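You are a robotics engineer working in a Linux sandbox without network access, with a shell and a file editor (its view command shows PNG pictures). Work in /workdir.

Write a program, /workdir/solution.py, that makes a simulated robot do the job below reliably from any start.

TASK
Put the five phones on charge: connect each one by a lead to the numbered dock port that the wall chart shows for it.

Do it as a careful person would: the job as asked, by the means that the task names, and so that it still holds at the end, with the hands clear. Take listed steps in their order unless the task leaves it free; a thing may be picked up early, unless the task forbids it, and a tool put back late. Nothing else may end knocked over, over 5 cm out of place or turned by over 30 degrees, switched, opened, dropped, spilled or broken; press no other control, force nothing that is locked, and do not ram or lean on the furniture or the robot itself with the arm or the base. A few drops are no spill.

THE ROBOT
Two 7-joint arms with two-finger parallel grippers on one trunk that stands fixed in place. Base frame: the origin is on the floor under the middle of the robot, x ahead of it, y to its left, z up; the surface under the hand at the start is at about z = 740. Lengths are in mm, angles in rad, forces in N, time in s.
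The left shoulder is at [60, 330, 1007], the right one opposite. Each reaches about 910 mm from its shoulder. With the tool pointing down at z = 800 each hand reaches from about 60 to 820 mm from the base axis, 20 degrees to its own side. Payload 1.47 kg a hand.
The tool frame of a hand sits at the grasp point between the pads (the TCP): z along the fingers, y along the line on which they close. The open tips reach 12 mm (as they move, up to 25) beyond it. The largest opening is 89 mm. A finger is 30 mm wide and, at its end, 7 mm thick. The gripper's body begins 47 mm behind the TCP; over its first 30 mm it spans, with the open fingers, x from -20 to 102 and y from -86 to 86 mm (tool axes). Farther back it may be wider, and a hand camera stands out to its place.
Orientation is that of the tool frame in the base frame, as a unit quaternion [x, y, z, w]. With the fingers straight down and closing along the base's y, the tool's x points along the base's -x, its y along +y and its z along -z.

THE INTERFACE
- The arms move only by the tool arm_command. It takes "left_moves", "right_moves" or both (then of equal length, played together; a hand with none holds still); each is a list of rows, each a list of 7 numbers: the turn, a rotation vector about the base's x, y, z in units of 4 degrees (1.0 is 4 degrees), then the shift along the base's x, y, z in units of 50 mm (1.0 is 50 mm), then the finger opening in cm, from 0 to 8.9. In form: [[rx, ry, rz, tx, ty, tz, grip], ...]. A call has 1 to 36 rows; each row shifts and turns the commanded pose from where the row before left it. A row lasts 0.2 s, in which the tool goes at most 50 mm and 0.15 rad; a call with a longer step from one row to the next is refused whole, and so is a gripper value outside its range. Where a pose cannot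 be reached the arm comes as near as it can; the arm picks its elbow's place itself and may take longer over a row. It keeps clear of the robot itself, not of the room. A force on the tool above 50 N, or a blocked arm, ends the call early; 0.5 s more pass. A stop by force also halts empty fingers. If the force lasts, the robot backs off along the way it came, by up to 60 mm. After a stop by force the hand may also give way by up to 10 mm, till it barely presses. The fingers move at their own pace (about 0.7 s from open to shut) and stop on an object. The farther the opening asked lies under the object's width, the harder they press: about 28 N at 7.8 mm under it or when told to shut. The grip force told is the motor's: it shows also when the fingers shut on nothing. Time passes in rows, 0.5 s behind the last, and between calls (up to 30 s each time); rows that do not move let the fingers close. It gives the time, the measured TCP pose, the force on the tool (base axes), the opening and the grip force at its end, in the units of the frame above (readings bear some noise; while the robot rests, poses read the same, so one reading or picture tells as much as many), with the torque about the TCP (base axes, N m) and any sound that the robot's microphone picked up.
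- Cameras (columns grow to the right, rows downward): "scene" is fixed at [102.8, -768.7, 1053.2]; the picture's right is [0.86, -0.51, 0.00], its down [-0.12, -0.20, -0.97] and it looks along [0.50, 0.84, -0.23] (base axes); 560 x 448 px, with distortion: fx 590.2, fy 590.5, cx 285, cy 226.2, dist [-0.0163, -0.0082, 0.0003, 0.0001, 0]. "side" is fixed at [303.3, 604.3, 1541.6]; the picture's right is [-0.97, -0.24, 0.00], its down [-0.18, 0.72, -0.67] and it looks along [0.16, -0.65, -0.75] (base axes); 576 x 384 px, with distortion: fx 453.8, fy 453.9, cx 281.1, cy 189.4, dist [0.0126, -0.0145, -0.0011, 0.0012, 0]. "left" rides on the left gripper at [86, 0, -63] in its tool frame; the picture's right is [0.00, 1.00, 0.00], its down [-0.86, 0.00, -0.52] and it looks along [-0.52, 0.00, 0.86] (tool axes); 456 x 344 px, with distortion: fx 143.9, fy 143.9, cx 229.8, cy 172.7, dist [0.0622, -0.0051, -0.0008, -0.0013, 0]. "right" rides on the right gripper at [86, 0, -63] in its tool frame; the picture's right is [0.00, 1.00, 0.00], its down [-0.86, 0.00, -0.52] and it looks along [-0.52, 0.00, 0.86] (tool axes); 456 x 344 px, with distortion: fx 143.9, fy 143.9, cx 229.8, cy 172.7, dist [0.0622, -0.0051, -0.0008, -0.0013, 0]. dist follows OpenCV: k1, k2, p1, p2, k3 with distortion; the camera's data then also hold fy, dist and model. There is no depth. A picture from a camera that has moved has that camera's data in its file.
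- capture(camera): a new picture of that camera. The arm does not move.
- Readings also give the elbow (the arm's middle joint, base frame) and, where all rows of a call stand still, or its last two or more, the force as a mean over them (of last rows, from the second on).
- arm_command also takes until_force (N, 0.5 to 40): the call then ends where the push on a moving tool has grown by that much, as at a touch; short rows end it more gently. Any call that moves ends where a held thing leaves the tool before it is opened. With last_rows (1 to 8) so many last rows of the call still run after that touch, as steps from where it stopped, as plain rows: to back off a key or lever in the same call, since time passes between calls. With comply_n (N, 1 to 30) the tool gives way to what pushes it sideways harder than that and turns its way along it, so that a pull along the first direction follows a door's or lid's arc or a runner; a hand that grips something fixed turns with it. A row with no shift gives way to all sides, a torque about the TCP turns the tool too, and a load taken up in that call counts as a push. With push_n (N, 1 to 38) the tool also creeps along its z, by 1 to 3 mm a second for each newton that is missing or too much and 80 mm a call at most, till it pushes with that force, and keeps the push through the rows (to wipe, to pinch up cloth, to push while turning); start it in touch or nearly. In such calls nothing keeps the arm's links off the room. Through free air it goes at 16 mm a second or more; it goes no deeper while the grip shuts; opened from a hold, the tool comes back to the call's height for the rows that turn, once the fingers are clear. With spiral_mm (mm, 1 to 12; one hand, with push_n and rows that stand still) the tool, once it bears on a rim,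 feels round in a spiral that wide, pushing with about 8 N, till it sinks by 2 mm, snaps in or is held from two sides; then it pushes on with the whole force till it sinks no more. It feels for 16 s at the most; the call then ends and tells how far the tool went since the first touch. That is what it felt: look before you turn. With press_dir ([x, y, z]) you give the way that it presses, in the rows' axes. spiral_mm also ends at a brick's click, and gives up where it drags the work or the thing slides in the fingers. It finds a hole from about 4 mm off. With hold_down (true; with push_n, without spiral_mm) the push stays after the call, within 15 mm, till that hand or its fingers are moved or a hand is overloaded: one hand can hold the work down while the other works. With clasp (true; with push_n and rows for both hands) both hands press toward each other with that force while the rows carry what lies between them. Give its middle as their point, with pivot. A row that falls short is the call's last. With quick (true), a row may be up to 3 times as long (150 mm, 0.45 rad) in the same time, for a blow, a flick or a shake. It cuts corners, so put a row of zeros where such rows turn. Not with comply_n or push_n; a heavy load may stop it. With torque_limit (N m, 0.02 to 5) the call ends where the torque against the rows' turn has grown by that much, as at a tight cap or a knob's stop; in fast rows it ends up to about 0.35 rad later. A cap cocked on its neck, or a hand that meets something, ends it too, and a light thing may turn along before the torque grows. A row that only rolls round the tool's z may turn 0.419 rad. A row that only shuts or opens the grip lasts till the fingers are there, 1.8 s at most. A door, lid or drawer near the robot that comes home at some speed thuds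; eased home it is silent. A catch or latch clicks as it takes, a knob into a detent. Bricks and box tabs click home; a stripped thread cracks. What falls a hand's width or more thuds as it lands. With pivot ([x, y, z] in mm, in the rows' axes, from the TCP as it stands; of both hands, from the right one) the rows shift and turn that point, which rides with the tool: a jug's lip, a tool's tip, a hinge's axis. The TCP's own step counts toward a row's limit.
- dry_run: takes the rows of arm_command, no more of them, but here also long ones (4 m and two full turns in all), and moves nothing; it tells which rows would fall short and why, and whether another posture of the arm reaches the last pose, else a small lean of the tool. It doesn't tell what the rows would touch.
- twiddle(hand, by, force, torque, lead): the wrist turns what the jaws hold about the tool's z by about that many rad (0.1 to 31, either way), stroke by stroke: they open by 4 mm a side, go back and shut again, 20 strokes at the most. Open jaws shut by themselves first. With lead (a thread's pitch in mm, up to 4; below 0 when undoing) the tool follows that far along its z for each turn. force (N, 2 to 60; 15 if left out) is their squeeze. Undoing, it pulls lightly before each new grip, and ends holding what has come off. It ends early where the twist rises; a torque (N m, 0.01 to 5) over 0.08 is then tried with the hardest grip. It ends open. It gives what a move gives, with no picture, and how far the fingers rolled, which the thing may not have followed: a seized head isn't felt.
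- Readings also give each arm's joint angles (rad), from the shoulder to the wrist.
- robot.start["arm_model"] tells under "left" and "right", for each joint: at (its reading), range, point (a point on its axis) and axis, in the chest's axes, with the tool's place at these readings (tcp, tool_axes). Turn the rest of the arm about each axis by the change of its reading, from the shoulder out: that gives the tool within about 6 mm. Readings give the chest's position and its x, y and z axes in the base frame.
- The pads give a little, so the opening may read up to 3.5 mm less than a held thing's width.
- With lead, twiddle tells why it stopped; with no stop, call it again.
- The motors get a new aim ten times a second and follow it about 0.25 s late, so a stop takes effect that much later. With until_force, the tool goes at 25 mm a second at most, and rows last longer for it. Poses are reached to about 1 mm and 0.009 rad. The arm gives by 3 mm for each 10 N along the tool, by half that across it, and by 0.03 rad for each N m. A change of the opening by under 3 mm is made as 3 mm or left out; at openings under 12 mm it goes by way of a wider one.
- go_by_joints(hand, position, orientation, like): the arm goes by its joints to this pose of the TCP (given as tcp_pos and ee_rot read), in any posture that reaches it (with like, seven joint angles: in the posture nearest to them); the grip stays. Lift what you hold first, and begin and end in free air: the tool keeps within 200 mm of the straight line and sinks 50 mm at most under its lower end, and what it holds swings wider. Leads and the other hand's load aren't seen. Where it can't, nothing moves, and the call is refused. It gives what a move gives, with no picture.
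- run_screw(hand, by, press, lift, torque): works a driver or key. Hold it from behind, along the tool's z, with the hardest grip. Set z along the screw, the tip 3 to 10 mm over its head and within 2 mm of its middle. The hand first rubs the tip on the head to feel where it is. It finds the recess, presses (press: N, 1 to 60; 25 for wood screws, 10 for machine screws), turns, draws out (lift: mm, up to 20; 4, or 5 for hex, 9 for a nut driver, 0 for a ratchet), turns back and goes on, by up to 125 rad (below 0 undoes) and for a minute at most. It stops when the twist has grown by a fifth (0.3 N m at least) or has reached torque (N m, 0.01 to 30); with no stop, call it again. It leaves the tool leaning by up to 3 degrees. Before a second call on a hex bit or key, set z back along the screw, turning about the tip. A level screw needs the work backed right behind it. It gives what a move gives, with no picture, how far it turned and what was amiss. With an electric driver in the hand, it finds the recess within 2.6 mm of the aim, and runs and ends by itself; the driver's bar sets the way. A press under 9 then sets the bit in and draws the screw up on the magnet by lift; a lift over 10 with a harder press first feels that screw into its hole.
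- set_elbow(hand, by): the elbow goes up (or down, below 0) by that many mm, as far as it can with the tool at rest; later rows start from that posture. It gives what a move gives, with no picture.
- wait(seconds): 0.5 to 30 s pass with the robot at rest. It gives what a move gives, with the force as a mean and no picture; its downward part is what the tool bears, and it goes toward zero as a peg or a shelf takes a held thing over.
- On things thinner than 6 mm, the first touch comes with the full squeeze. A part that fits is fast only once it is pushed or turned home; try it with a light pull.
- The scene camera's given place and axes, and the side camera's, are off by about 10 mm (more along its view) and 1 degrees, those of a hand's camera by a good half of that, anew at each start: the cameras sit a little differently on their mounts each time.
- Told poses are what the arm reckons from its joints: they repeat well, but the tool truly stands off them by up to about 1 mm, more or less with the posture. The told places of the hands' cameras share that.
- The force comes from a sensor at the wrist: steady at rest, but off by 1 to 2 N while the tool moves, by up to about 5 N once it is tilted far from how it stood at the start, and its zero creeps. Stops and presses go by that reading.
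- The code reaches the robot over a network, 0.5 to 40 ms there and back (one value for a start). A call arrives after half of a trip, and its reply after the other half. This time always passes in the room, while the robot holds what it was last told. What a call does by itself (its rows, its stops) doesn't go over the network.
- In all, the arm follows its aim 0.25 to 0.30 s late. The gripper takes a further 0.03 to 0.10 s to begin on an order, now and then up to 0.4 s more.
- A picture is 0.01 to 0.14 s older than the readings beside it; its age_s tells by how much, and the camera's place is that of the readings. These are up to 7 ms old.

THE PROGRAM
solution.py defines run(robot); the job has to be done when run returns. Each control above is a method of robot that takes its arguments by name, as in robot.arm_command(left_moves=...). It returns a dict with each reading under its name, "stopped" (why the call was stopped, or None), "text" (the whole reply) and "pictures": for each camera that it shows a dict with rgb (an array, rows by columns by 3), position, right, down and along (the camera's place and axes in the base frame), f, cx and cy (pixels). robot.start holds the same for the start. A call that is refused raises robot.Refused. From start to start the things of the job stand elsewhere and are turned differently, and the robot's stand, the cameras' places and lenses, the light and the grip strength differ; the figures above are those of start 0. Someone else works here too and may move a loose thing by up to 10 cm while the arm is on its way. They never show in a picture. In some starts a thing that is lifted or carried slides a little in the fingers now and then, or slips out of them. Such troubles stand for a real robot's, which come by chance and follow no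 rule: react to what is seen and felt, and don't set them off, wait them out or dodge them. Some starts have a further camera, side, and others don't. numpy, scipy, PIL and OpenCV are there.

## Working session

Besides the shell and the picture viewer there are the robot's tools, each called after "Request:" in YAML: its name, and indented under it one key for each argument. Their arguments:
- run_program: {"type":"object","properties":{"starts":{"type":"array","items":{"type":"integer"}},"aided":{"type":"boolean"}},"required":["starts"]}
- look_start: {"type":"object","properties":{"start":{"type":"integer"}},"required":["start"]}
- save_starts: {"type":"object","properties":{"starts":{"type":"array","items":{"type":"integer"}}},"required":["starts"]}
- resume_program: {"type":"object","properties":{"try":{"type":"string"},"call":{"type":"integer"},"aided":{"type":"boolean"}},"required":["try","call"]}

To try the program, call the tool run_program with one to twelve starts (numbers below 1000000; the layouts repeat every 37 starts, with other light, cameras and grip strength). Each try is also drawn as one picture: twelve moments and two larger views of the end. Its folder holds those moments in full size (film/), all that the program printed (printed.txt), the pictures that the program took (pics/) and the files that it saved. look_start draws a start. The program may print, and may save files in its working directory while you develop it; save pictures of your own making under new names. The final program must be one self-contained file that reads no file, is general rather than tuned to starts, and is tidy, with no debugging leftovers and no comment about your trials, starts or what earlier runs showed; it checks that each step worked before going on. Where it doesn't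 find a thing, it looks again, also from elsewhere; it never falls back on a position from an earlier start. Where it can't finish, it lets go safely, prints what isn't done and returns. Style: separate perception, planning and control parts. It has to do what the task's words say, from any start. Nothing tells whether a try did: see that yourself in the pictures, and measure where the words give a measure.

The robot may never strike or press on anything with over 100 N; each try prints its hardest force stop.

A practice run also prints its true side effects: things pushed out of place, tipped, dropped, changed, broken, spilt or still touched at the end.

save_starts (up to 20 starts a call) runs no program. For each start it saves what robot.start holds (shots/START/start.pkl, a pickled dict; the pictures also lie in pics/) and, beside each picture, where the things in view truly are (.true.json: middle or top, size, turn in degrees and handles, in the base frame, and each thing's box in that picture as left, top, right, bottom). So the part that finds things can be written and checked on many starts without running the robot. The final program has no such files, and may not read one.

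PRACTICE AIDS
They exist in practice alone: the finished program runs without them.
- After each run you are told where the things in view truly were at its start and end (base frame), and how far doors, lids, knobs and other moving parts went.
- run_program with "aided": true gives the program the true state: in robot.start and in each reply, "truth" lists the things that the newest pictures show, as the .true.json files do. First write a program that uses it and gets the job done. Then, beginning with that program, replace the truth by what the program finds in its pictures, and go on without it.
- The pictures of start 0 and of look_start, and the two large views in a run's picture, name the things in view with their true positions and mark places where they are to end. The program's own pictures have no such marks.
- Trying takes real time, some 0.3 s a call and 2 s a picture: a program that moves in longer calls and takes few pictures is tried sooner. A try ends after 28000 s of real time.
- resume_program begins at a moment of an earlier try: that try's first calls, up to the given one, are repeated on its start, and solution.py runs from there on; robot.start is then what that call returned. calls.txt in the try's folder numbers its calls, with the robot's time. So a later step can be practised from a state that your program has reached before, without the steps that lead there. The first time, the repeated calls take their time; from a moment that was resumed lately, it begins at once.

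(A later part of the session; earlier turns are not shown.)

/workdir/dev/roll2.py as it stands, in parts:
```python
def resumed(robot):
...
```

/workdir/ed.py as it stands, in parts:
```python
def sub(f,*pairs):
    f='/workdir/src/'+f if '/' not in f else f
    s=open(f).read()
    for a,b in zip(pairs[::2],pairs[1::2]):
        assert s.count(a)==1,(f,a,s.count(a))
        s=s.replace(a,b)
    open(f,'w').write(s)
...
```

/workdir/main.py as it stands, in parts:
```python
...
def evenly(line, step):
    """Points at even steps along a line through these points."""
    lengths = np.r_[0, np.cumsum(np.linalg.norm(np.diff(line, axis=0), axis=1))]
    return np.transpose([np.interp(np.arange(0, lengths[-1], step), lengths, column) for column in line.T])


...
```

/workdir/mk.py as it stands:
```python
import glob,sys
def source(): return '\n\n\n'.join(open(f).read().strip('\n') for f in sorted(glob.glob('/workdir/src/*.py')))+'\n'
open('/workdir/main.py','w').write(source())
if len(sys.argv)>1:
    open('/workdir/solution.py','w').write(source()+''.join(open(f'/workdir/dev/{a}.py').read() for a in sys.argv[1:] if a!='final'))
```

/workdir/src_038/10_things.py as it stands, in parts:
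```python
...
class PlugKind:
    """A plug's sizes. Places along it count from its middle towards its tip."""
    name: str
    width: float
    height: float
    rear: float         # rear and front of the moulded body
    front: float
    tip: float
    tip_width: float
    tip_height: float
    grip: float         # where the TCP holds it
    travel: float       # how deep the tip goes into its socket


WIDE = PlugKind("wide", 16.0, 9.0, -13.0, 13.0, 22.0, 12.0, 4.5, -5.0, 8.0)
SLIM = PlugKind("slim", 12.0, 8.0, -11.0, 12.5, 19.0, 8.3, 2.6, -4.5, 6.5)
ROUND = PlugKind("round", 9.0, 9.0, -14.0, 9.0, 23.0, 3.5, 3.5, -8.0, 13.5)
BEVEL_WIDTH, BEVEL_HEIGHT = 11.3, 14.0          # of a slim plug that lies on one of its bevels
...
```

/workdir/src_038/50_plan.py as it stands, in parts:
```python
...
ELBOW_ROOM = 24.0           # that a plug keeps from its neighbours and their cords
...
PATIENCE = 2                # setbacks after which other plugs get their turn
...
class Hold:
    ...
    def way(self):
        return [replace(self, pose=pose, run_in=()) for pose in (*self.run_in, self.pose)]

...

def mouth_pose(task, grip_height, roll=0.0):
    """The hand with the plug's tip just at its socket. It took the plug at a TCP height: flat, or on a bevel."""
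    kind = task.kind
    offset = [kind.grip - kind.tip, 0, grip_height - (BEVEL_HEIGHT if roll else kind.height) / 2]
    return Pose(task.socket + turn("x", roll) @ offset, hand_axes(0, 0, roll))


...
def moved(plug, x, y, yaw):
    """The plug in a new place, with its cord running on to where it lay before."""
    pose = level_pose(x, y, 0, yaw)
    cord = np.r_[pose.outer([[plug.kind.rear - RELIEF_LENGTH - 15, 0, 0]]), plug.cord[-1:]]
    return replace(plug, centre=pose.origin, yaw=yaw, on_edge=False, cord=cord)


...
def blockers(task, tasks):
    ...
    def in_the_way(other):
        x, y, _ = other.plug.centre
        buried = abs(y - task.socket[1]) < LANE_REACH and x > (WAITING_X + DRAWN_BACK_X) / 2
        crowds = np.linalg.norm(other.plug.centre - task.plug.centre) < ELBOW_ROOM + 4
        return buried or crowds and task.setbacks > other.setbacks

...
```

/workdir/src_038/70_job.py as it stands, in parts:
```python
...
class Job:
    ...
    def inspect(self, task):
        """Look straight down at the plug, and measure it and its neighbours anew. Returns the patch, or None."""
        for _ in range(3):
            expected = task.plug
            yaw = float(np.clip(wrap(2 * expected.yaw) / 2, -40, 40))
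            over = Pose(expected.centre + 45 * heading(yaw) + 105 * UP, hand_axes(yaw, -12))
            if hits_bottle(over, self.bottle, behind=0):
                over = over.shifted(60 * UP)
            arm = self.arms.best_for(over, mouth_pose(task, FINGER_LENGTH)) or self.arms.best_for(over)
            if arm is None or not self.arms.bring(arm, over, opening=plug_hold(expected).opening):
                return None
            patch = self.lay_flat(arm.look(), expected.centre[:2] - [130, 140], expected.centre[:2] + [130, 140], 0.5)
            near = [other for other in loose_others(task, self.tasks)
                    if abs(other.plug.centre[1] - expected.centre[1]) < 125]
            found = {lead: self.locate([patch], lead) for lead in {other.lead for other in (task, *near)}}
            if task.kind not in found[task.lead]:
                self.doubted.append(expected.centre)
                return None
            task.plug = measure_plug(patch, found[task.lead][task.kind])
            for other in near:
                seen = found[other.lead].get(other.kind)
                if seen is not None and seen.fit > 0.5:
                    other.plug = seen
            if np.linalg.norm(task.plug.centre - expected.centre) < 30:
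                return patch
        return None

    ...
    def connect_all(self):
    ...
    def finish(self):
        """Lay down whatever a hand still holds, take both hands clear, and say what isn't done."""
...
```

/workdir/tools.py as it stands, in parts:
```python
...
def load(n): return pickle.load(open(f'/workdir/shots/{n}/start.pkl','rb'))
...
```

Request:
resume_program:
  try: "038_start309"
  call: 385
  aided: true

```text
start 309: the program ran to its end; ended at 910 s after 168 calls; force stops 0; side effects: none; picture: runs/040_start309/film.png
truly, at the start (base frame, mm): white charging lead middle [429.0, 227.0, 742.0]; wide white plug middle [539.0, 267.0, 744.0], turned -83.0 degrees; slim white plug middle [546.0, 214.0, 744.0], turned -83.0 degrees; black charging lead middle [414.0, 106.0, 742.0]; wide black plug middle [529.0, 85.0, 744.0], turned -114.0 degrees; slim black plug middle [508.0, 36.0, 744.0], turned -114.0 degrees; purple charging lead middle [413.0, -73.0, 742.0]; wide purple plug middle [517.0, -18.0, 744.0], turned -76.0 degrees; slim purple plug middle [531.0, -71.0, 744.0], turned -76.0 degrees; pink charging lead middle [387.0, -165.0, 743.0]; wide pink plug middle [499.0, -124.0, 744.0], turned -82.0 degrees; slim pink plug middle [502.0, -177.0, 744.0], turned -86.0 degrees; grey charging lead middle [371.0, -235.0, 743.0]; wide grey plug middle [487.0, -230.0, 744.0], turned -96.0 degrees; round grey plug middle [484.0, -284.0, 744.0], turned -101.0 degrees; yellow cased phone middle [660.0, -217.0, 789.0], turned -90.0 degrees
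truly, at the end (base frame, mm): white charging lead middle [429.0, 227.0, 742.0]; wide white plug middle [539.0, 267.0, 744.0], turned -83.0 degrees; slim white plug middle [546.0, 214.0, 744.0], turned -83.0 degrees; black charging lead middle [391.0, 98.0, 742.0]; wide black plug middle [474.0, 148.0, 744.0], turned -90.0 degrees; slim black plug middle [526.0, 95.0, 744.0], turned -88.0 degrees; purple charging lead middle [491.0, -159.0, 746.0]; wide purple plug middle [531.0, 15.0, 744.0], turned -19.0 degrees; slim purple plug middle [590.0, -233.0, 747.0], turned -90.0 degrees; pink charging lead middle [492.0, -176.0, 761.0]; wide pink plug middle [584.0, -269.0, 760.0], turned -90.0 degrees; slim pink plug middle [588.0, -113.0, 789.0], turned -89.0 degrees; grey charging lead middle [483.0, -159.0, 754.0]; wide grey plug middle [584.0, -61.0, 760.0], turned -90.0 degrees; round grey plug middle [591.0, -217.0, 789.0], turned -90.0 degrees; spray cap middle [362.0, 327.0, 754.0], turned -90.0 degrees
```

```bash
cd /workdir && grep -A34 '^STATE' runs/040_start309/log.txt | cut -c1-200
```

```text
STATE whS -52,275,6 | whW -59,329,8 | blS -72,157,2 | blW -124,210,0 | puS -70,52,8 | puW -74,103,12 | piW -108,19,34 WRONG(array([-100.4,   38.4,    4.6]), 8.0)
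TASK pink lead's wide plug into port 5 None
   #74 arm l t750 [556.9, 153.5, 939.9] [0.1, 14.9, 0.0] F [0.7, 0.0, 0.2] w 24.0 q -2.5 
   #75 go_ l t753 [329.4, 500.2, 1020.0] [30.1, 0.2, 0.1] F [0.5, 0.1, 0.3] w 24.0 q [-2.3, 1.2, 2.3, 2.3, -0.8, 1.8, -2.3] 
   #76 go_ r t756 [527.1, -17.2, 939.1] [33.9, 12.0, 0.1] F [-0.6, 0.2, 0.5] w 24.0 q [-0.2, 1.1, 1.5, 1.3, -0.9, 1.8, -2.6] 
   #77 arm r t757 [526.6, -18.1, 843.7] [33.9, 12.0, 0.1] F [-0.4, 0.1, 0.4] w 24.0 q -2.6 
   #78 shot 27 right inspect
INSPECT True [-102.   38.] 10  0.89 err [1.7 0.2] -2 [740.0, 749.0]
   #79 arm r t760 [496.1, -23.8, 839.1] [9.9, -0.1, 0.2] F [0.1, -0.4, 0.6] w 24.0 q -2.0 
   #80 arm r t763 [496.4, -23.6, 770.6] [10.0, -0.0, 0.2] F [-0.5, 0.3, 0.8] w 24.0 q -2.0 
   #81 arm r t765 [496.8, -23.6, 764.9] [10.0, -0.0, 0.2] F [-0.3, -0.2, 0.3] w 24.0 q -2.0 TOUCH
   #82 arm r t766 [497.0, -23.6, 765.9] [10.0, -0.0, 0.2] F [-0.2, 0.2, 0.1] w 24.0 q -2.0 
   #83 arm r t767 [490.0, -24.8, 765.7] [9.5, -0.3, -0.3] F [0.1, 0.2, 0.5] w 24.0 q -2.0 
   #84 arm r t773 [490.0, -24.8, 765.8] [9.5, -0.3, -0.3] F [0.05, 0.22, 0.61] w 17.3 q -2.0 
GRIP pink lead's wide plug into port 5 rest 0.1 width 17.3 crowding 13 run [ 6. -0.]
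   #85 arm r t781 [513.4, -135.2, 827.0] [4.8, -0.3, -0.2] F [0.2, -0.2, 0.2] w 17.3 q -2.1 
   #86 arm r t788 [553.5, -270.0, 790.1] [-0.5, -0.2, -0.1] F [-0.5, 0.1, 0.7] w 17.5 q -2.3 
   #87 arm r t790 [556.6, -269.4, 780.5] [-0.5, -0.2, -0.1] F [-1.1, 0.3, 0.5] w 17.5 q -2.3 
   #88 arm r t791 [567.8, -269.4, 780.2] [-0.5, -0.1, -0.1] F [-1.38, -0.33, -0.03] w 17.5 q -2.3 
   #89 arm r t793 [569.7, -269.5, 779.2] [-0.3, 0.2, -0.1] F [-5.83, 0.57, 0.95] w 16.3 q -2.3 
   #90 arm r t794 [569.9, -269.3, 779.0] [-0.3, 0.7, -0.2] F [-12.99, -1.09, 0.63] w 16.3 q -2.3 
   #91 arm r t796 [570.2, -269.6, 778.7] [-0.3, 1.0, -0.3] F [-18.64, -2.13, 2.18] w 16.3 q -2.3 
   #92 arm r t797 [570.7, -269.8, 778.2] [-0.2, 1.3, -0.3] F [-22.17, -1.7, 2.26] w 16.1 q -2.3 
   #93 arm r t799 [570.5, -269.5, 777.6] [-0.3, 0.2, -0.1] F [-3.52, 0.44, 0.42] w 16.1 q -2.3 
   #94 arm r t800 [567.3, -269.5, 778.1] [-0.5, -0.1, -0.1] F [-0.3, 0.1, 0.6] w 16.1 q -2.3 
   #95 arm r t801 [567.5, -270.3, 782.5] [-0.5, -0.1, -0.1] F [-0.37, -0.1, 0.37] w 16.1 q -2.3 
   #96 arm r t803 [567.8, -269.6, 781.9] [-0.2, 0.2, -0.1] F [-8.61, -0.66, 2.89] w 16.1 q -2.3 
   #97 arm r t804 [567.9, -269.6, 782.1] [-0.2, 0.6, -0.2] F [-14.91, -1.34, 4.2] w 16.1 q -2.3 
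   #98 arm r t806 [568.1, -269.6, 782.2] [-0.3, 1.0, -0.3] F [-22.22, -2.15, 6.7] w 16.1 q -2.3 
   #99 arm r t808 [567.8, -269.4, 781.6] [-0.6, 0.1, -0.2] F [-3.84, -0.15, 1.25] w 16.1 q -2.3 
   #100 arm r t808 [567.2, -270.1, 783.0] [-0.7, -0.1, -0.2] F [-0.4, 0.2, 0.3] w 16.1 q -2.3 
   #101 arm r t809 [567.2, -268.6, 781.9] [-0.7, -0.1, -0.2] F [-0.53, 0.13, 0.19] w 16.1 q -2.3 
   #102 arm r t811 [567.9, -268.4, 781.3] [-0.6, 0.2, -0.3] F [-6.97, -0.52, 2.66] w 16.1 q -2.3 
   #103 arm r t813 [568.0, -268.4, 781.4] [-0.6, 0.6, -0.5] F [-13.62, -1.91, 3.79] w 16.1 q -2.3 
   #104 arm r t814 [568.2, -268.5, 781.6] [-0.3, 1.1, -0.3] F [-20.73, -1.76, 4.38] w 16.1 q -2.3 
```

```bash
cd /workdir && diff -rq src src_038; cmp main.py tmp/solution_038.py && echo "main = 038 final"; grep -n "1\.8\|kind\.width\|hold\.width\|BEVEL_WIDTH" src/*.py
```

```text
main = 038 final
src/10_things.py:43:BEVEL_WIDTH, BEVEL_HEIGHT = 11.3, 14.0          # of a slim plug that lies on one of its bevels
src/45_plugs.py:20:        return self.kind.height if self.on_edge else self.kind.width
src/45_plugs.py:24:        return self.kind.width if self.on_edge else self.kind.height
src/45_plugs.py:175:    width, height = (kind.height, kind.width) if on_edge else (kind.width, kind.height)
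src/45_plugs.py:241:    half = np.array([0, kind.width / 2 + 3, kind.height / 2 + 2])
src/45_plugs.py:280:    shapes = [(kind, False)] + [(kind, True)] * (kind.width != kind.height)
src/50_plan.py:129:            half = np.where(x > -28, task.kind.width, RELIEF_WIDTH) / 2
src/50_plan.py:183:    return (45.0, -45.0, 0.0) if kind is SLIM and held_width < BEVEL_WIDTH + 0.4 else (0.0,)
src/60_control.py:226:        if -felt[0] > (19 if at_rim else 38) or depth > kind.travel + 5 or arm.width < kind.width - 4:
src/70_job.py:174:            rest = rest if rest < 1.8 else feel_table(arm)
src/70_job.py:186:            if arm.width < task.kind.width - 4:
src/70_job.py:199:        if rest < 1.8 and abs(arm.width - task.kind.width) < 1.8:
src/70_job.py:215:        roll = release_roll(task, hold.width) if hold.clean else 0.0
src/70_job.py:225:            lifted = hold.on_plug and abs(arm.width - hold.width) < 1.8
src/70_job.py:341:        there = abs(arm.width - task.kind.width) < 1.8
```

```bash
cd /workdir && grep -h -A14 'INSPECT.*EDGE' runs/02[0-9]_*/log.txt | grep -E '^(INSPECT.*EDGE|RELAY|GRIP)' | cut -c1-150 | head -30; python - <<'E'
import glob,json
f=sorted(glob.glob('shots/*/pics/*.true.json')+glob.glob('shots/*/*.true.json'))[0]
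d=json.load(open(f))
for t in (d if isinstance(d,list) else d.get('things',d)):
    if 'plug' in str(t): print(t)
E
```

```text
INSPECT True [-26.2 179. ] 74 EDGE 0.47 err [49.9  2.1] -43 [814.0, 835.0]
RELAY to [-72. 247.   0.] CORD [-41.2 113.7   0. ]  rest 0.9 width 11.5 crowding 0 run [0. 0.]
INSPECT True [-46.1 144.3] 54 EDGE 0.51 err [ 8.1 -2.5] 176 [740.0, 748.0]
RELAY to [-92.  232.3   0. ] CORD [-71.5 122.5   0. ] FLIP rest 1.0 width 2.8 crowding 0 run [0. 0.]
INSPECT True [-41.8 144.7] 38 EDGE 0.52 err [ 6.8 -1.8] 177 [740.0, 749.0]
RELAY to [-82.  144.7   0. ] CORD [-71.8 128.    0. ]  rest 0.6 width 2.3 crowding 0 run [0. 0.]
INSPECT True [-49.3  59.8] 62 EDGE 0.75 err [-0.3  0.8] 90 [739.0, 759.0]
RELAY to [-72.   99.8   0. ] CORD [-65.8  26.7   0. ]  rest 1.4 width 2.2 crowding 0 run [0. 0.]
INSPECT True [-96.6 227.2] 7 EDGE 0.93 err [0.8 0.8] -179 [740.0, 753.0]
INSPECT True [-96.8 227.6] 7 EDGE 0.93 err [0.8 0.4] -179 [740.0, 753.0]
INSPECT False [-164.1  402.6] 176 EDGE 0.38 err [-73.3 123.5] -149 [740.0, 749.0]
INSPECT False [-161.7  398.3] -179 EDGE 0.51 err [-60.  125.1] -154 [740.0, 749.0]
INSPECT False [-97.6 400.8] -5 EDGE 0.64 err [  50.1 -118.8] 6 [740.0, 749.0]
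INSPECT False [-109.8  401.5] -8 EDGE 0.76 err [  68.4 -115. ] 9 [740.0, 749.0]
INSPECT True [-117.1  -28.1] -4 EDGE 0.7 err [0.6 2.2] 5 [740.0, 748.0]
RELAY to [-72.  52.   0.]   rest 0.5 width 12.9 crowding 0 run [-74.3  -4.3]
{'name': 'wide white plug', 'centre': [423.0, 270.0, 744.0], 'size': [16.0, 9.0, 44.0], 'yaw': -85.0, 'tilt': 90, 'foot_top_z': [740.0, 749.0], 'box': [266, 141, 273, 155]}
{'name': 'slim white plug', 'centre': [426.0, 218.0, 744.0], 'size': [12.0, 8.0, 38.0], 'yaw': -97.0, 'tilt': 90, 'foot_top_z': [740.0, 748.0], 'box': [249, 143, 255, 155]}
{'name': 'wide black plug', 'centre': [427.0, 170.0, 744.0], 'size': [16.0, 9.0, 44.0], 'yaw': -106.0, 'tilt': 90, 'foot_top_z': [740.0, 749.0], 'box': [232, 142, 240, 156]}
{'name': 'slim black plug', 'centre': [407.0, 120.0, 744.0], 'size': [12.0, 8.0, 38.0], 'yaw': -110.0, 'tilt': 90, 'foot_top_z': [740.0, 748.0], 'box': [215, 136, 222, 149]}
{'name': 'wide purple plug', 'centre': [419.0, 25.0, 744.0], 'size': [16.0, 9.0, 44.0], 'yaw': -111.0, 'tilt': 90, 'foot_top_z': [740.0, 749.0], 'box': [183, 139, 191, 153]}
{'name': 'slim purple plug', 'centre': [399.0, -26.0, 744.0], 'size': [12.0, 8.0, 38.0], 'yaw': -111.0, 'tilt': 90, 'foot_top_z': [740.0, 748.0], 'box': [164, 133, 170, 146]}
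{'name': 'wide pink plug', 'centre': [447.0, -76.0, 744.0], 'size': [16.0, 9.0, 44.0], 'yaw': -87.0, 'tilt': 90, 'foot_top_z': [740.0, 749.0], 'box': [149, 148, 158, 162]}
{'name': 'slim pink plug', 'centre': [450.0, -130.0, 744.0], 'size': [12.0, 8.0, 38.0], 'yaw': -87.0, 'tilt': 90, 'foot_top_z': [740.0, 748.0], 'box': [132, 149, 140, 161]}
{'name': 'wide grey plug', 'centre': [383.0, -153.0, 744.0], 'size': [16.0, 9.0, 44.0], 'yaw': -91.0, 'tilt': 90, 'foot_top_z': [740.0, 749.0], 'box': [112, 124, 123, 141]}
{'name': 'round grey plug', 'centre': [385.0, -207.0, 744.0], 'size': [9.0, 9.0, 46.0], 'yaw': -91.0, 'tilt': 90, 'foot_top_z': [740.0, 749.0], 'box': [92, 124, 102, 141]}
```

```bash
cd /workdir && cat > e1.py <<'E'
from ed import *
sub('10_things.py',
'''    travel: float       # how deep the tip goes into its socket
''','''    travel: float       # how deep the tip goes into its socket
    spare: float        # how much more than its width the fingers may read on it alone
''',
'22.0, 12.0, 4.5, -5.0, 8.0)','22.0, 12.0, 4.5, -5.0, 8.0, 0.7)',
'19.0, 8.3, 2.6, -4.5, 6.5)','19.0, 8.3, 2.6, -4.5, 6.5, 1.15)',
'23.0, 3.5, 3.5, -8.0, 13.5)','23.0, 3.5, 3.5, -8.0, 13.5, 0.8)')
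sub('50_plan.py',
'''def mouth_pose(task''','''def holds_alone(task, held_width):
    """Whether the fingers have shut on the plug and on no cord beside it, unless there has been no other way."""
    return -1.8 < held_width - task.plug.width < (task.kind.spare if task.setbacks <= PATIENCE else 1.8)


def mouth_pose(task''',
'''        crowds = np.linalg.norm(other.plug.centre - task.plug.centre) < ELBOW_ROOM + 4
''','''        crowds = np.linalg.norm(evenly(other.plug.line, 3.0) - task.plug.centre, axis=1).min() < ELBOW_ROOM + 4
''')
sub('70_job.py',
'if np.linalg.norm(task.plug.centre - expected.centre) < 30:','if np.linalg.norm(task.plug.centre - expected.centre) < 12:',
'if rest < 1.8 and abs(arm.width - task.kind.width) < 1.8:','if rest < 1.8 and holds_alone(task, arm.width):',
'lifted = hold.on_plug and abs(arm.width - hold.width) < 1.8','lifted = hold.on_plug and holds_alone(task, arm.width)')
E
python e1.py && cat > dev/one.py <<'E'

def dev_run(robot):
    job = resumed(robot)
    t = next(t for t in job.tasks if t.lead.name == 'pink' and t.kind is WIDE)
    t.plug = moved(t.plug, -107.7, 19.4, 34.0); t.shifts = 1
    job.connect_all()
    job.finish()
E
python mk.py dbg roll one wrap
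```

```text
(no output)
```

Request:
resume_program:
  try: "038_start309"
  call: 385
  aided: true

```text
start 309: the program ran to its end; ended at 1200 s after 320 calls; force stops 0; side effects: none; picture: runs/041_start309/film.png
truly, at the start (base frame, mm): white charging lead middle [429.0, 227.0, 742.0]; wide white plug middle [539.0, 267.0, 744.0], turned -83.0 degrees; slim white plug middle [546.0, 214.0, 744.0], turned -83.0 degrees; black charging lead middle [414.0, 106.0, 742.0]; wide black plug middle [529.0, 85.0, 744.0], turned -114.0 degrees; slim black plug middle [508.0, 36.0, 744.0], turned -114.0 degrees; purple charging lead middle [413.0, -73.0, 742.0]; wide purple plug middle [517.0, -18.0, 744.0], turned -76.0 degrees; slim purple plug middle [531.0, -71.0, 744.0], turned -76.0 degrees; pink charging lead middle [387.0, -165.0, 743.0]; wide pink plug middle [499.0, -124.0, 744.0], turned -82.0 degrees; slim pink plug middle [502.0, -177.0, 744.0], turned -86.0 degrees; grey charging lead middle [371.0, -235.0, 743.0]; wide grey plug middle [487.0, -230.0, 744.0], turned -96.0 degrees; round grey plug middle [484.0, -284.0, 744.0], turned -101.0 degrees; yellow cased phone middle [660.0, -217.0, 789.0], turned -90.0 degrees
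truly, at the end (base frame, mm): white charging lead middle [493.0, 124.0, 759.0]; wide white plug middle [584.0, 43.0, 760.0], turned -90.0 degrees; slim white plug middle [588.0, 199.0, 789.0], turned -90.0 degrees; black charging lead middle [514.0, -34.0, 764.0]; wide black plug middle [584.0, -165.0, 760.0], turned -90.0 degrees; slim black plug middle [588.0, 95.0, 789.0], turned -89.0 degrees; purple charging lead middle [478.0, 65.0, 757.0]; wide purple plug middle [584.0, 147.0, 760.0], turned -90.0 degrees; slim purple plug middle [588.0, -9.0, 789.0], turned -90.0 degrees; pink charging lead middle [495.0, -178.0, 757.0]; wide pink plug middle [584.0, -269.0, 760.0], turned -90.0 degrees; slim pink plug middle [588.0, -113.0, 789.0], turned -90.0 degrees; grey charging lead middle [485.0, -162.0, 754.0]; wide grey plug middle [584.0, -61.0, 760.0], turned -90.0 degrees; round grey plug middle [591.0, -217.0, 789.0], turned -90.0 degrees; spray cap middle [362.0, 327.0, 754.0], turned -90.0 degrees
```

```bash
cd /workdir && python sm.py '041*' | cut -c1-260
```

```text
== 041_start309
S15 !!#55 left hand out of reach, approached as fa S21 [("", np.False_), ("", np.False_), ("", np.False_), ("", np.False_), ("", np.False_), ("", np.False_), ("", np.True_), ("", np.False_), ("", np.True_), ("", np.True_)]
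piW #27 #28 I [-101 37] 9 0.89 RELAY to [-115 4] CORD [-200 7] rest 0.5 w 1.9 c 12 S29
 pus#33 pus[-62 64]#34
puS [-72 52] #35 I [-62 63] 3 0.78
piW #36 I [-121 35.1] 10 0.82 GRIP rest 0.6 w 16.1 c 1 SEATED (0, 1.4) [8.5 0.2 -0.3]
 puS#37 blS#38 puW#39 blW#40 whS#41 whW#42
REAL 660 cpu 24
```

```bash
cd /workdir && python mk.py dbg wrap && cp -r src src_042
```

```text
(no output)
```

Request:
run_program:
  starts: [320,321,322,323,324,325,326,327,328,329,330,331]
  aided: true

```text
start 320: the program ran to its end; ended at 776 s after 451 calls; force stops 0; side effects: none; picture: runs/042_start320/film.png
truly, at the start (base frame, mm): white charging lead middle [303.0, 404.0, 742.0]; wide white plug middle [421.0, 403.0, 744.0], turned -104.0 degrees; slim white plug middle [408.0, 350.0, 744.0], turned -104.0 degrees; black charging lead middle [317.0, 223.0, 742.0]; wide black plug middle [419.0, 281.0, 744.0], turned -74.0 degrees; slim black plug middle [434.0, 229.0, 744.0], turned -74.0 degrees; purple charging lead middle [344.0, 93.0, 743.0]; wide purple plug middle [455.0, 131.0, 744.0], turned -85.0 degrees; slim purple plug middle [461.0, 77.0, 744.0], turned -84.0 degrees; pink charging lead middle [272.0, 110.0, 742.0]; wide pink plug middle [375.0, 167.0, 744.0], turned -74.0 degrees; slim pink plug middle [390.0, 115.0, 744.0], turned -75.0 degrees; grey charging lead middle [309.0, -84.0, 742.0]; wide grey plug middle [424.0, -59.0, 744.0], turned -91.0 degrees; round grey plug middle [427.0, -113.0, 744.0], turned -91.0 degrees; yellow cased phone middle [560.0, -67.0, 789.0], turned -90.0 degrees
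truly, at the end (base frame, mm): white charging lead middle [399.0, 289.0, 759.0]; wide white plug middle [484.0, 193.0, 760.0], turned -90.0 degrees; slim white plug middle [488.0, 348.0, 789.0], turned -90.0 degrees; black charging lead middle [416.0, 117.0, 763.0]; wide black plug middle [484.0, -15.0, 760.0], turned -90.0 degrees; slim black plug middle [488.0, 245.0, 789.0], turned -89.0 degrees; purple charging lead middle [393.0, -20.0, 758.0]; wide purple plug middle [484.0, -119.0, 760.0], turned -91.0 degrees; slim purple plug middle [488.0, 37.0, 789.0], turned -90.0 degrees; pink charging lead middle [378.0, 215.0, 757.0]; wide pink plug middle [484.0, 297.0, 760.0], turned -90.0 degrees; slim pink plug middle [488.0, 141.0, 789.0], turned -90.0 degrees; grey charging lead middle [384.0, -11.0, 754.0]; wide grey plug middle [484.0, 89.0, 760.0], turned -90.0 degrees; round grey plug middle [491.0, -67.0, 789.0], turned -90.0 degrees; dust brush middle [262.0, 530.0, 784.0], turned -90.0 degrees

start 321: the program ran to its end; ended at 813 s after 464 calls; force stops 0; side effects: none; picture: runs/042_start321/film.png
truly, at the start (base frame, mm): white charging lead middle [337.0, 239.0, 742.0]; wide white plug middle [457.0, 260.0, 744.0], turned -115.0 degrees; slim white plug middle [435.0, 211.0, 744.0], turned -115.0 degrees; black charging lead middle [297.0, 101.0, 743.0]; wide black plug middle [412.0, 130.0, 744.0], turned -86.0 degrees; slim black plug middle [411.0, 76.0, 744.0], turned -90.0 degrees; purple charging lead middle [302.0, 28.0, 742.0]; wide purple plug middle [416.0, -2.0, 744.0], turned -118.0 degrees; slim purple plug middle [390.0, -50.0, 744.0], turned -118.0 degrees; pink charging lead middle [337.0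, -77.0, 742.0]; wide pink plug middle [455.0, -76.0, 744.0], turned -103.0 degrees; slim pink plug middle [443.0, -129.0, 744.0], turned -103.0 degrees; grey charging lead middle [308.0, -205.0, 742.0]; wide grey plug middle [425.0, -215.0, 744.0], turned -108.0 degrees; round grey plug middle [412.0, -268.0, 744.0], turned -108.0 degrees; blue cased phone middle [582.0, 199.0, 789.0], turned -90.0 degrees
truly, at the end (base frame, mm): white charging lead middle [397.0, 131.0, 761.0]; wide white plug middle [484.0, 43.0, 759.0], turned -90.0 degrees; slim white plug middle [488.0, 199.0, 789.0], turned -90.0 degrees; black charging lead middle [413.0, -33.0, 762.0]; wide black plug middle [484.0, -165.0, 760.0], turned -90.0 degrees; slim black plug middle [488.0, 95.0, 789.0], turned -89.0 degrees; purple charging lead middle [378.0, 66.0, 757.0]; wide purple plug middle [484.0, 147.0, 760.0], turned -90.0 degrees; slim purple plug middle [488.0, -9.0, 789.0], turned -90.0 degrees; pink charging lead middle [392.0, -170.0, 758.0]; wide pink plug middle [484.0, -269.0, 760.0], turned -91.0 degrees; slim pink plug middle [488.0, -113.0, 789.0], turned -90.0 degrees; grey charging lead middle [384.0, -161.0, 754.0]; wide grey plug middle [484.0, -61.0, 760.0], turned -90.0 degrees; round grey plug middle [491.0, -217.0, 789.0], turned -90.0 degrees; swab tube middle [262.0, 433.0, 780.0], turned -90.0 degrees

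start 322: the program ran to its end; ended at 1898 s after 1047 calls; force stops 2, the hardest at 56 N; side effects: none; picture: runs/042_start322/film.png
truly, at the start (base frame, mm): white charging lead middle [259.0, 96.0, 742.0]; wide white plug middle [372.0, 129.0, 744.0], turned -87.0 degrees; slim white plug middle [375.0, 75.0, 744.0], turned -87.0 degrees; black charging lead middle [252.0, -88.0, 742.0]; wide black plug middle [370.0, -87.0, 744.0], turned -103.0 degrees; slim black plug middle [358.0, -140.0, 744.0], turned -103.0 degrees; purple charging lead middle [333.0, -108.0, 745.0]; wide purple plug middle [437.0, -57.0, 744.0], turned -77.0 degrees; slim purple plug middle [449.0, -110.0, 744.0], turned -77.0 degrees; pink charging lead middle [327.0, -212.0, 743.0]; wide pink plug middle [439.0, -175.0, 744.0], turned -86.0 degrees; slim pink plug middle [443.0, -229.0, 744.0], turned -86.0 degrees; grey charging lead middle [265.0, -239.0, 742.0]; wide grey plug middle [379.0, -209.0, 744.0], turned -89.0 degrees; round grey plug middle [385.0, -263.0, 744.0], turned -89.0 degrees; yellow cased phone middle [560.0, -267.0, 789.0], turned -90.0 degrees
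truly, at the end (base frame, mm): white charging lead middle [393.0, 67.0, 763.0]; wide white plug middle [484.0, -7.0, 760.0], turned -90.0 degrees; slim white plug middle [488.0, 149.0, 789.0], turned -89.0 degrees; black charging lead middle [378.0, 14.0, 757.0]; wide black plug middle [484.0, 97.0, 760.0], turned -90.0 degrees; slim black plug middle [488.0, -59.0, 789.0], turned -90.0 degrees; purple charging lead middle [414.0, -86.0, 764.0]; wide purple plug middle [484.0, -215.0, 760.0], turned -91.0 degrees; slim purple plug middle [485.0, 40.0, 788.0], turned -73.0 degrees; pink charging lead middle [371.0, -140.0, 756.0]; wide pink plug middle [347.0, -125.0, 751.0], turned 119.0 degrees; slim pink plug middle [488.0, -163.0, 789.0], turned -92.0 degrees; grey charging lead middle [385.0, -182.0, 752.0]; wide grey plug middle [484.0, -111.0, 760.0], turned -90.0 degrees; round grey plug middle [491.0, -266.0, 789.0], turned -92.0 degrees; cleaning putty pot middle [262.0, 449.0, 761.0], turned -90.0 degrees

start 323: the program ran to its end; ended at 1230 s after 683 calls; force stops 0; side effects: none; picture: runs/042_start323/film.png
truly, at the start (base frame, mm): white charging lead middle [376.0, 148.0, 743.0]; wide white plug middle [453.0, 238.0, 744.0], turned -54.0 degrees; slim white plug middle [483.0, 193.0, 744.0], turned -54.0 degrees; black charging lead middle [349.0, 65.0, 743.0]; wide black plug middle [436.0, 144.0, 745.0], turned -61.0 degrees; slim black plug middle [462.0, 97.0, 744.0], turned -62.0 degrees; purple charging lead middle [363.0, -12.0, 742.0]; wide purple plug middle [474.0, 28.0, 744.0], turned -84.0 degrees; slim purple plug middle [480.0, -26.0, 744.0], turned -84.0 degrees; pink charging lead middle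 [363.0, -166.0, 742.0]; wide pink plug middle [447.0, -83.0, 744.0], turned -62.0 degrees; slim pink plug middle [475.0, -129.0, 744.0], turned -56.0 degrees; grey charging lead middle [285.0, -205.0, 742.0]; wide grey plug middle [395.0, -165.0, 744.0], turned -79.0 degrees; round grey plug middle [406.0, -209.0, 744.0], turned -76.0 degrees; screen spray middle [312.0, 317.0, 793.0], turned -90.0 degrees
truly, at the end (base frame, mm): white charging lead middle [443.0, 174.0, 759.0]; wide white plug middle [534.0, 93.0, 760.0], turned -90.0 degrees; slim white plug middle [538.0, 249.0, 789.0], turned -89.0 degrees; black charging lead middle [463.0, 15.0, 765.0]; wide black plug middle [534.0, -115.0, 760.0], turned -90.0 degrees; slim black plug middle [538.0, 145.0, 789.0], turned -89.0 degrees; purple charging lead middle [428.0, 115.0, 756.0]; wide purple plug middle [534.0, 197.0, 759.0], turned -90.0 degrees; slim purple plug middle [538.0, 41.0, 788.0], turned -91.0 degrees; pink charging lead middle [441.0, -131.0, 757.0]; wide pink plug middle [534.0, -219.0, 760.0], turned -90.0 degrees; slim pink plug middle [538.0, -63.0, 788.0], turned -90.0 degrees; grey charging lead middle [435.0, -114.0, 754.0]; wide grey plug middle [534.0, -11.0, 760.0], turned -90.0 degrees; round grey plug middle [541.0, -167.0, 789.0], turned -90.0 degrees; swab tube middle [312.0, 483.0, 780.0], turned -90.0 degrees

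start 324: the program ran to its end; ended at 1590 s after 918 calls; force stops 0; side effects: none; picture: runs/042_start324/film.png
truly, at the start (base frame, mm): white charging lead middle [325.0, 188.0, 743.0]; wide white plug middle [411.0, 266.0, 744.0], turned -68.0 degrees; slim white plug middle [440.0, 218.0, 744.0], turned -59.0 degrees; black charging lead middle [298.0, 172.0, 744.0]; wide black plug middle [416.0, 158.0, 745.0], turned -110.0 degrees; slim black plug middle [396.0, 108.0, 744.0], turned -109.0 degrees; purple charging lead middle [313.0, 42.0, 742.0]; wide purple plug middle [431.0, 48.0, 744.0], turned -100.0 degrees; slim purple plug middle [421.0, -5.0, 744.0], turned -100.0 degrees; pink charging lead middle [334.0, -146.0, 743.0]; wide pink plug middle [435.0, -76.0, 744.0], turned -66.0 degrees; slim pink plug middle [444.0, -129.0, 744.0], turned -66.0 degrees; grey charging lead middle [337.0, -213.0, 743.0]; wide grey plug middle [449.0, -176.0, 744.0], turned -82.0 degrees; round grey plug middle [458.0, -230.0, 744.0], turned -86.0 degrees; yellow cased phone middle [560.0, -167.0, 789.0], turned -90.0 degrees
truly, at the end (base frame, mm): white charging lead middle [413.0, 14.0, 766.0]; wide white plug middle [484.0, -115.0, 760.0], turned -90.0 degrees; slim white plug middle [488.0, 145.0, 789.0], turned -89.0 degrees; black charging lead middle [393.0, 174.0, 760.0]; wide black plug middle [484.0, 93.0, 760.0], turned -90.0 degrees; slim black plug middle [488.0, 249.0, 789.0], turned -90.0 degrees; purple charging lead middle [378.0, 115.0, 757.0]; wide purple plug middle [484.0, 197.0, 760.0], turned -90.0 degrees; slim purple plug middle [488.0, 41.0, 789.0], turned -90.0 degrees; pink charging lead middle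 [390.0, -133.0, 757.0]; wide pink plug middle [484.0, -218.0, 759.0], turned -91.0 degrees; slim pink plug middle [488.0, -63.0, 789.0], turned -90.0 degrees; grey charging lead middle [385.0, -114.0, 754.0]; wide grey plug middle [484.0, -11.0, 760.0], turned -89.0 degrees; round grey plug middle [491.0, -167.0, 789.0], turned -90.0 degrees; white caddy middle [447.0, 467.0, 753.0], turned -90.0 degrees

start 325: the program ran to its end; ended at 890 s after 512 calls; force stops 0; side effects: none; picture: runs/042_start325/film.png
truly, at the start (base frame, mm): white charging lead middle [291.0, 235.0, 742.0]; wide white plug middle [407.0, 249.0, 744.0], turned -97.0 degrees; slim white plug middle [401.0, 195.0, 744.0], turned -97.0 degrees; black charging lead middle [280.0, 146.0, 742.0]; wide black plug middle [397.0, 161.0, 744.0], turned -96.0 degrees; slim black plug middle [392.0, 107.0, 744.0], turned -96.0 degrees; purple charging lead middle [292.0, -13.0, 742.0]; wide purple plug middle [395.0, 44.0, 744.0], turned -74.0 degrees; slim purple plug middle [410.0, -8.0, 744.0], turned -74.0 degrees; pink charging lead middle [270.0, -95.0, 743.0]; wide pink plug middle [382.0, -50.0, 744.0], turned -79.0 degrees; slim pink plug middle [386.0, -105.0, 744.0], turned -84.0 degrees; grey charging lead middle [326.0, -132.0, 742.0]; wide grey plug middle [437.0, -170.0, 744.0], turned -120.0 degrees; round grey plug middle [412.0, -219.0, 744.0], turned -120.0 degrees; yellow cased phone middle [560.0, -167.0, 789.0], turned -90.0 degrees
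truly, at the end (base frame, mm): white charging lead middle [393.0, 174.0, 760.0]; wide white plug middle [484.0, 93.0, 760.0], turned -90.0 degrees; slim white plug middle [488.0, 249.0, 789.0], turned -89.0 degrees; black charging lead middle [413.0, 17.0, 762.0]; wide black plug middle [484.0, -115.0, 760.0], turned -90.0 degrees; slim black plug middle [488.0, 145.0, 789.0], turned -90.0 degrees; purple charging lead middle [378.0, 114.0, 757.0]; wide purple plug middle [484.0, 197.0, 760.0], turned -90.0 degrees; slim purple plug middle [488.0, 41.0, 789.0], turned -90.0 degrees; pink charging lead middle [392.0, -120.0, 758.0]; wide pink plug middle [484.0, -219.0, 760.0], turned -91.0 degrees; slim pink plug middle [488.0, -63.0, 789.0], turned -90.0 degrees; grey charging lead middle [384.0, -111.0, 754.0]; wide grey plug middle [484.0, -11.0, 760.0], turned -90.0 degrees; round grey plug middle [492.0, -167.0, 789.0], turned -90.0 degrees; swab tube middle [262.0, 483.0, 780.0], turned -90.0 degrees

start 326: the program ran to its end; ended at 811 s after 469 calls; force stops 0; side effects: none; picture: runs/042_start326/film.png
truly, at the start (base frame, mm): white charging lead middle [306.0, 267.0, 742.0]; wide white plug middle [429.0, 261.0, 744.0], turned -123.0 degrees; slim white plug middle [399.0, 215.0, 744.0], turned -123.0 degrees; black charging lead middle [276.0, 130.0, 742.0]; wide black plug middle [391.0, 154.0, 744.0], turned -91.0 degrees; slim black plug middle [390.0, 100.0, 744.0], turned -91.0 degrees; purple charging lead middle [329.0, -5.0, 742.0]; wide purple plug middle [443.0, 23.0, 744.0], turned -90.0 degrees; slim purple plug middle [444.0, -31.0, 744.0], turned -90.0 degrees; pink charging lead middle [275.0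, -131.0, 742.0]; wide pink plug middle [367.0, -57.0, 744.0], turned -65.0 degrees; slim pink plug middle [391.0, -106.0, 744.0], turned -65.0 degrees; grey charging lead middle [260.0, -235.0, 742.0]; wide grey plug middle [352.0, -161.0, 744.0], turned -64.0 degrees; round grey plug middle [379.0, -208.0, 744.0], turned -64.0 degrees; yellow cased phone middle [560.0, -167.0, 789.0], turned -90.0 degrees
truly, at the end (base frame, mm): white charging lead middle [396.0, 179.0, 761.0]; wide white plug middle [484.0, 93.0, 760.0], turned -90.0 degrees; slim white plug middle [488.0, 249.0, 789.0], turned -90.0 degrees; black charging lead middle [414.0, 17.0, 763.0]; wide black plug middle [484.0, -115.0, 760.0], turned -90.0 degrees; slim black plug middle [488.0, 145.0, 789.0], turned -89.0 degrees; purple charging lead middle [378.0, 115.0, 757.0]; wide purple plug middle [484.0, 197.0, 760.0], turned -90.0 degrees; slim purple plug middle [488.0, 41.0, 789.0], turned -90.0 degrees; pink charging lead middle [392.0, -120.0, 758.0]; wide pink plug middle [484.0, -218.0, 760.0], turned -91.0 degrees; slim pink plug middle [488.0, -63.0, 789.0], turned -90.0 degrees; grey charging lead middle [384.0, -111.0, 754.0]; wide grey plug middle [484.0, -11.0, 760.0], turned -90.0 degrees; round grey plug middle [492.0, -166.0, 789.0], turned -90.0 degrees; dust brush middle [262.0, 430.0, 784.0], turned -90.0 degrees

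start 327: the program ran to its end; ended at 853 s after 485 calls; force stops 0; side effects: none; picture: runs/042_start327/film.png
truly, at the start (base frame, mm): white charging lead middle [251.0, 120.0, 742.0]; wide white plug middle [344.0, 190.0, 744.0], turned -66.0 degrees; slim white plug middle [366.0, 141.0, 744.0], turned -66.0 degrees; black charging lead middle [322.0, 44.0, 742.0]; wide black plug middle [425.0, 117.0, 744.0], turned -60.0 degrees; slim black plug middle [426.0, 62.0, 744.0], turned -58.0 degrees; purple charging lead middle [337.0, -30.0, 742.0]; wide purple plug middle [448.0, 1.0, 744.0], turned -85.0 degrees; slim purple plug middle [454.0, -52.0, 744.0], turned -87.0 degrees; pink charging lead middle [255.0, -57.0, 743.0]; wide pink plug middle [376.0, -40.0, 744.0], turned -93.0 degrees; slim pink plug middle [360.0, -101.0, 744.0], turned -96.0 degrees; grey charging lead middle [303.0, -227.0, 742.0]; wide grey plug middle [420.0, -210.0, 744.0], turned -95.0 degrees; round grey plug middle [419.0, -264.0, 744.0], turned -95.0 degrees; red cased phone middle [582.0, 95.0, 789.0], turned -90.0 degrees
truly, at the end (base frame, mm): white charging lead middle [393.0, 124.0, 760.0]; wide white plug middle [484.0, 43.0, 760.0], turned -90.0 degrees; slim white plug middle [488.0, 199.0, 789.0], turned -89.0 degrees; black charging lead middle [414.0, -33.0, 763.0]; wide black plug middle [484.0, -165.0, 759.0], turned -90.0 degrees; slim black plug middle [488.0, 95.0, 789.0], turned -90.0 degrees; purple charging lead middle [378.0, 64.0, 757.0]; wide purple plug middle [484.0, 147.0, 760.0], turned -90.0 degrees; slim purple plug middle [488.0, -9.0, 789.0], turned -90.0 degrees; pink charging lead middle [392.0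, -170.0, 758.0]; wide pink plug middle [484.0, -269.0, 760.0], turned -91.0 degrees; slim pink plug middle [488.0, -113.0, 789.0], turned -90.0 degrees; grey charging lead middle [384.0, -161.0, 754.0]; wide grey plug middle [484.0, -61.0, 760.0], turned -89.0 degrees; round grey plug middle [492.0, -217.0, 789.0], turned -90.0 degrees; white caddy middle [447.0, 417.0, 753.0], turned -90.0 degrees

start 328: the program ran to its end; ended at 1681 s after 932 calls; force stops 0; side effects: none; picture: runs/042_start328/film.png
truly, at the start (base frame, mm): white charging lead middle [384.0, 377.0, 742.0]; wide white plug middle [505.0, 393.0, 744.0], turned -107.0 degrees; slim white plug middle [489.0, 342.0, 744.0], turned -107.0 degrees; black charging lead middle [374.0, 276.0, 742.0]; wide black plug middle [482.0, 230.0, 744.0], turned -126.0 degrees; slim black plug middle [450.0, 187.0, 744.0], turned -126.0 degrees; purple charging lead middle [352.0, 54.0, 743.0]; wide purple plug middle [438.0, 122.0, 744.0], turned -74.0 degrees; slim purple plug middle [476.0, 77.0, 744.0], turned -68.0 degrees; pink charging lead middle [356.0, 52.0, 745.0]; wide pink plug middle [468.0, 40.0, 744.0], turned 87.0 degrees; slim pink plug middle [454.0, -4.0, 744.0], turned 58.0 degrees; grey charging lead middle [367.0, -37.0, 743.0]; wide grey plug middle [474.0, -86.0, 744.0], turned -127.0 degrees; round grey plug middle [444.0, -132.0, 744.0], turned -127.0 degrees; yellow cased phone middle [610.0, -67.0, 789.0], turned -90.0 degrees
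truly, at the end (base frame, mm): white charging lead middle [484.0, 25.0, 766.0]; wide white plug middle [534.0, -119.0, 760.0], turned -90.0 degrees; slim white plug middle [538.0, 37.0, 788.0], turned -91.0 degrees; black charging lead middle [481.0, 211.0, 766.0]; wide black plug middle [534.0, 193.0, 760.0], turned -90.0 degrees; slim black plug middle [537.0, 349.0, 789.0], turned -88.0 degrees; purple charging lead middle [476.0, 122.0, 766.0]; wide purple plug middle [534.0, -14.0, 760.0], turned -91.0 degrees; slim purple plug middle [537.0, 244.0, 789.0], turned -88.0 degrees; pink charging lead middle [442.0, 199.0, 760.0]; wide pink plug middle [534.0, 297.0, 760.0], turned 91.0 degrees; slim pink plug middle [538.0, 141.0, 789.0], turned 91.0 degrees; grey charging lead middle [434.0, 21.0, 755.0]; wide grey plug middle [534.0, 89.0, 760.0], turned -90.0 degrees; round grey plug middle [541.0, -66.0, 789.0], turned -90.0 degrees; dust brush middle [312.0, 530.0, 784.0], turned -90.0 degrees

start 329: the program ran to its end; ended at 795 s after 448 calls; force stops 0; side effects: none; picture: runs/042_start329/film.png
truly, at the start (base frame, mm): white charging lead middle [282.0, 276.0, 742.0]; wide white plug middle [405.0, 274.0, 744.0], turned -123.0 degrees; slim white plug middle [376.0, 228.0, 744.0], turned -123.0 degrees; black charging lead middle [290.0, 155.0, 742.0]; wide black plug middle [404.0, 186.0, 744.0], turned -88.0 degrees; slim black plug middle [406.0, 132.0, 744.0], turned -88.0 degrees; purple charging lead middle [313.0, -15.0, 742.0]; wide purple plug middle [421.0, 32.0, 744.0], turned -80.0 degrees; slim purple plug middle [431.0, -21.0, 744.0], turned -80.0 degrees; pink charging lead middle [316.0, -102.0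, 742.0]; wide pink plug middle [433.0, -91.0, 744.0], turned -98.0 degrees; slim pink plug middle [426.0, -145.0, 744.0], turned -98.0 degrees; grey charging lead middle [280.0, -259.0, 742.0]; wide grey plug middle [380.0, -196.0, 744.0], turned -71.0 degrees; round grey plug middle [401.0, -245.0, 744.0], turned -71.0 degrees; yellow cased phone middle [560.0, -167.0, 789.0], turned -90.0 degrees
truly, at the end (base frame, mm): white charging lead middle [395.0, 178.0, 761.0]; wide white plug middle [484.0, 93.0, 760.0], turned -90.0 degrees; slim white plug middle [488.0, 249.0, 789.0], turned -90.0 degrees; black charging lead middle [414.0, 16.0, 763.0]; wide black plug middle [484.0, -115.0, 759.0], turned -91.0 degrees; slim black plug middle [488.0, 145.0, 789.0], turned -89.0 degrees; purple charging lead middle [378.0, 116.0, 757.0]; wide purple plug middle [484.0, 197.0, 760.0], turned -90.0 degrees; slim purple plug middle [488.0, 42.0, 789.0], turned -90.0 degrees; pink charging lead middle [393.0, -120.0, 758.0]; wide pink plug middle [484.0, -218.0, 760.0], turned -91.0 degrees; slim pink plug middle [488.0, -62.0, 789.0], turned -90.0 degrees; grey charging lead middle [384.0, -111.0, 754.0]; wide grey plug middle [484.0, -11.0, 760.0], turned -90.0 degrees; round grey plug middle [492.0, -167.0, 789.0], turned -90.0 degrees; swab tube middle [262.0, 483.0, 780.0], turned -90.0 degrees

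start 330: the program ran to its end; ended at 872 s after 489 calls; force stops 0; side effects: none; picture: runs/042_start330/film.png
truly, at the start (base frame, mm): white charging lead middle [323.0, 271.0, 742.0]; wide white plug middle [445.0, 278.0, 744.0], turned -113.0 degrees; slim white plug middle [424.0, 228.0, 744.0], turned -113.0 degrees; black charging lead middle [300.0, 160.0, 742.0]; wide black plug middle [417.0, 145.0, 744.0], turned -110.0 degrees; slim black plug middle [398.0, 95.0, 744.0], turned -110.0 degrees; purple charging lead middle [333.0, 14.0, 742.0]; wide purple plug middle [446.0, 46.0, 744.0], turned -87.0 degrees; slim purple plug middle [448.0, -8.0, 744.0], turned -87.0 degrees; pink charging lead middle [259.0, -25.0, 743.0]; wide pink plug middle [371.0, 10.0, 744.0], turned -86.0 degrees; slim pink plug middle [375.0, -44.0, 744.0], turned -86.0 degrees; grey charging lead middle [338.0, -274.0, 742.0]; wide grey plug middle [423.0, -192.0, 744.0], turned -59.0 degrees; round grey plug middle [454.0, -236.0, 744.0], turned -59.0 degrees; yellow cased phone middle [560.0, -167.0, 789.0], turned -90.0 degrees
truly, at the end (base frame, mm): white charging lead middle [395.0, 177.0, 761.0]; wide white plug middle [484.0, 93.0, 760.0], turned -90.0 degrees; slim white plug middle [488.0, 249.0, 789.0], turned -89.0 degrees; black charging lead middle [414.0, 16.0, 764.0]; wide black plug middle [484.0, -115.0, 760.0], turned -90.0 degrees; slim black plug middle [488.0, 144.0, 789.0], turned -89.0 degrees; purple charging lead middle [378.0, 115.0, 757.0]; wide purple plug middle [484.0, 197.0, 760.0], turned -90.0 degrees; slim purple plug middle [488.0, 41.0, 789.0], turned -90.0 degrees; pink charging lead middle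 [392.0, -120.0, 758.0]; wide pink plug middle [484.0, -219.0, 760.0], turned -91.0 degrees; slim pink plug middle [488.0, -63.0, 789.0], turned -90.0 degrees; grey charging lead middle [384.0, -112.0, 754.0]; wide grey plug middle [484.0, -11.0, 760.0], turned -90.0 degrees; round grey plug middle [492.0, -167.0, 789.0], turned -90.0 degrees; swab tube middle [262.0, 483.0, 780.0], turned -90.0 degrees

start 331: the program ran to its end; ended at 832 s after 470 calls; force stops 0; side effects: none; picture: runs/042_start331/film.png
truly, at the start (base frame, mm): white charging lead middle [285.0, 322.0, 742.0]; wide white plug middle [395.0, 363.0, 744.0], turned -83.0 degrees; slim white plug middle [402.0, 309.0, 744.0], turned -83.0 degrees; black charging lead middle [310.0, 246.0, 742.0]; wide black plug middle [427.0, 258.0, 744.0], turned -98.0 degrees; slim black plug middle [420.0, 204.0, 744.0], turned -98.0 degrees; purple charging lead middle [292.0, 104.0, 742.0]; wide purple plug middle [407.0, 130.0, 744.0], turned -90.0 degrees; slim purple plug middle [406.0, 76.0, 744.0], turned -90.0 degrees; pink charging lead middle [278.0, 23.0, 742.0]; wide pink plug middle [395.0, 23.0, 744.0], turned -103.0 degrees; slim pink plug middle [383.0, -30.0, 744.0], turned -103.0 degrees; grey charging lead middle [293.0, -158.0, 742.0]; wide grey plug middle [388.0, -89.0, 744.0], turned -67.0 degrees; round grey plug middle [413.0, -137.0, 744.0], turned -67.0 degrees; yellow cased phone middle [560.0, -67.0, 789.0], turned -90.0 degrees
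truly, at the end (base frame, mm): white charging lead middle [393.0, 274.0, 760.0]; wide white plug middle [484.0, 193.0, 760.0], turned -90.0 degrees; slim white plug middle [488.0, 349.0, 789.0], turned -90.0 degrees; black charging lead middle [414.0, 117.0, 763.0]; wide black plug middle [484.0, -15.0, 760.0], turned -91.0 degrees; slim black plug middle [488.0, 245.0, 789.0], turned -89.0 degrees; purple charging lead middle [378.0, 215.0, 757.0]; wide purple plug middle [484.0, 297.0, 760.0], turned -90.0 degrees; slim purple plug middle [488.0, 141.0, 789.0], turned -90.0 degrees; pink charging lead middle [392.0, -20.0, 758.0]; wide pink plug middle [484.0, -119.0, 760.0], turned -91.0 degrees; slim pink plug middle [488.0, 37.0, 789.0], turned -90.0 degrees; grey charging lead middle [384.0, -12.0, 753.0]; wide grey plug middle [484.0, 89.0, 759.0], turned -89.0 degrees; round grey plug middle [491.0, -67.0, 789.0], turned -90.0 degrees; dust brush middle [262.0, 530.0, 784.0], turned -90.0 degrees
```

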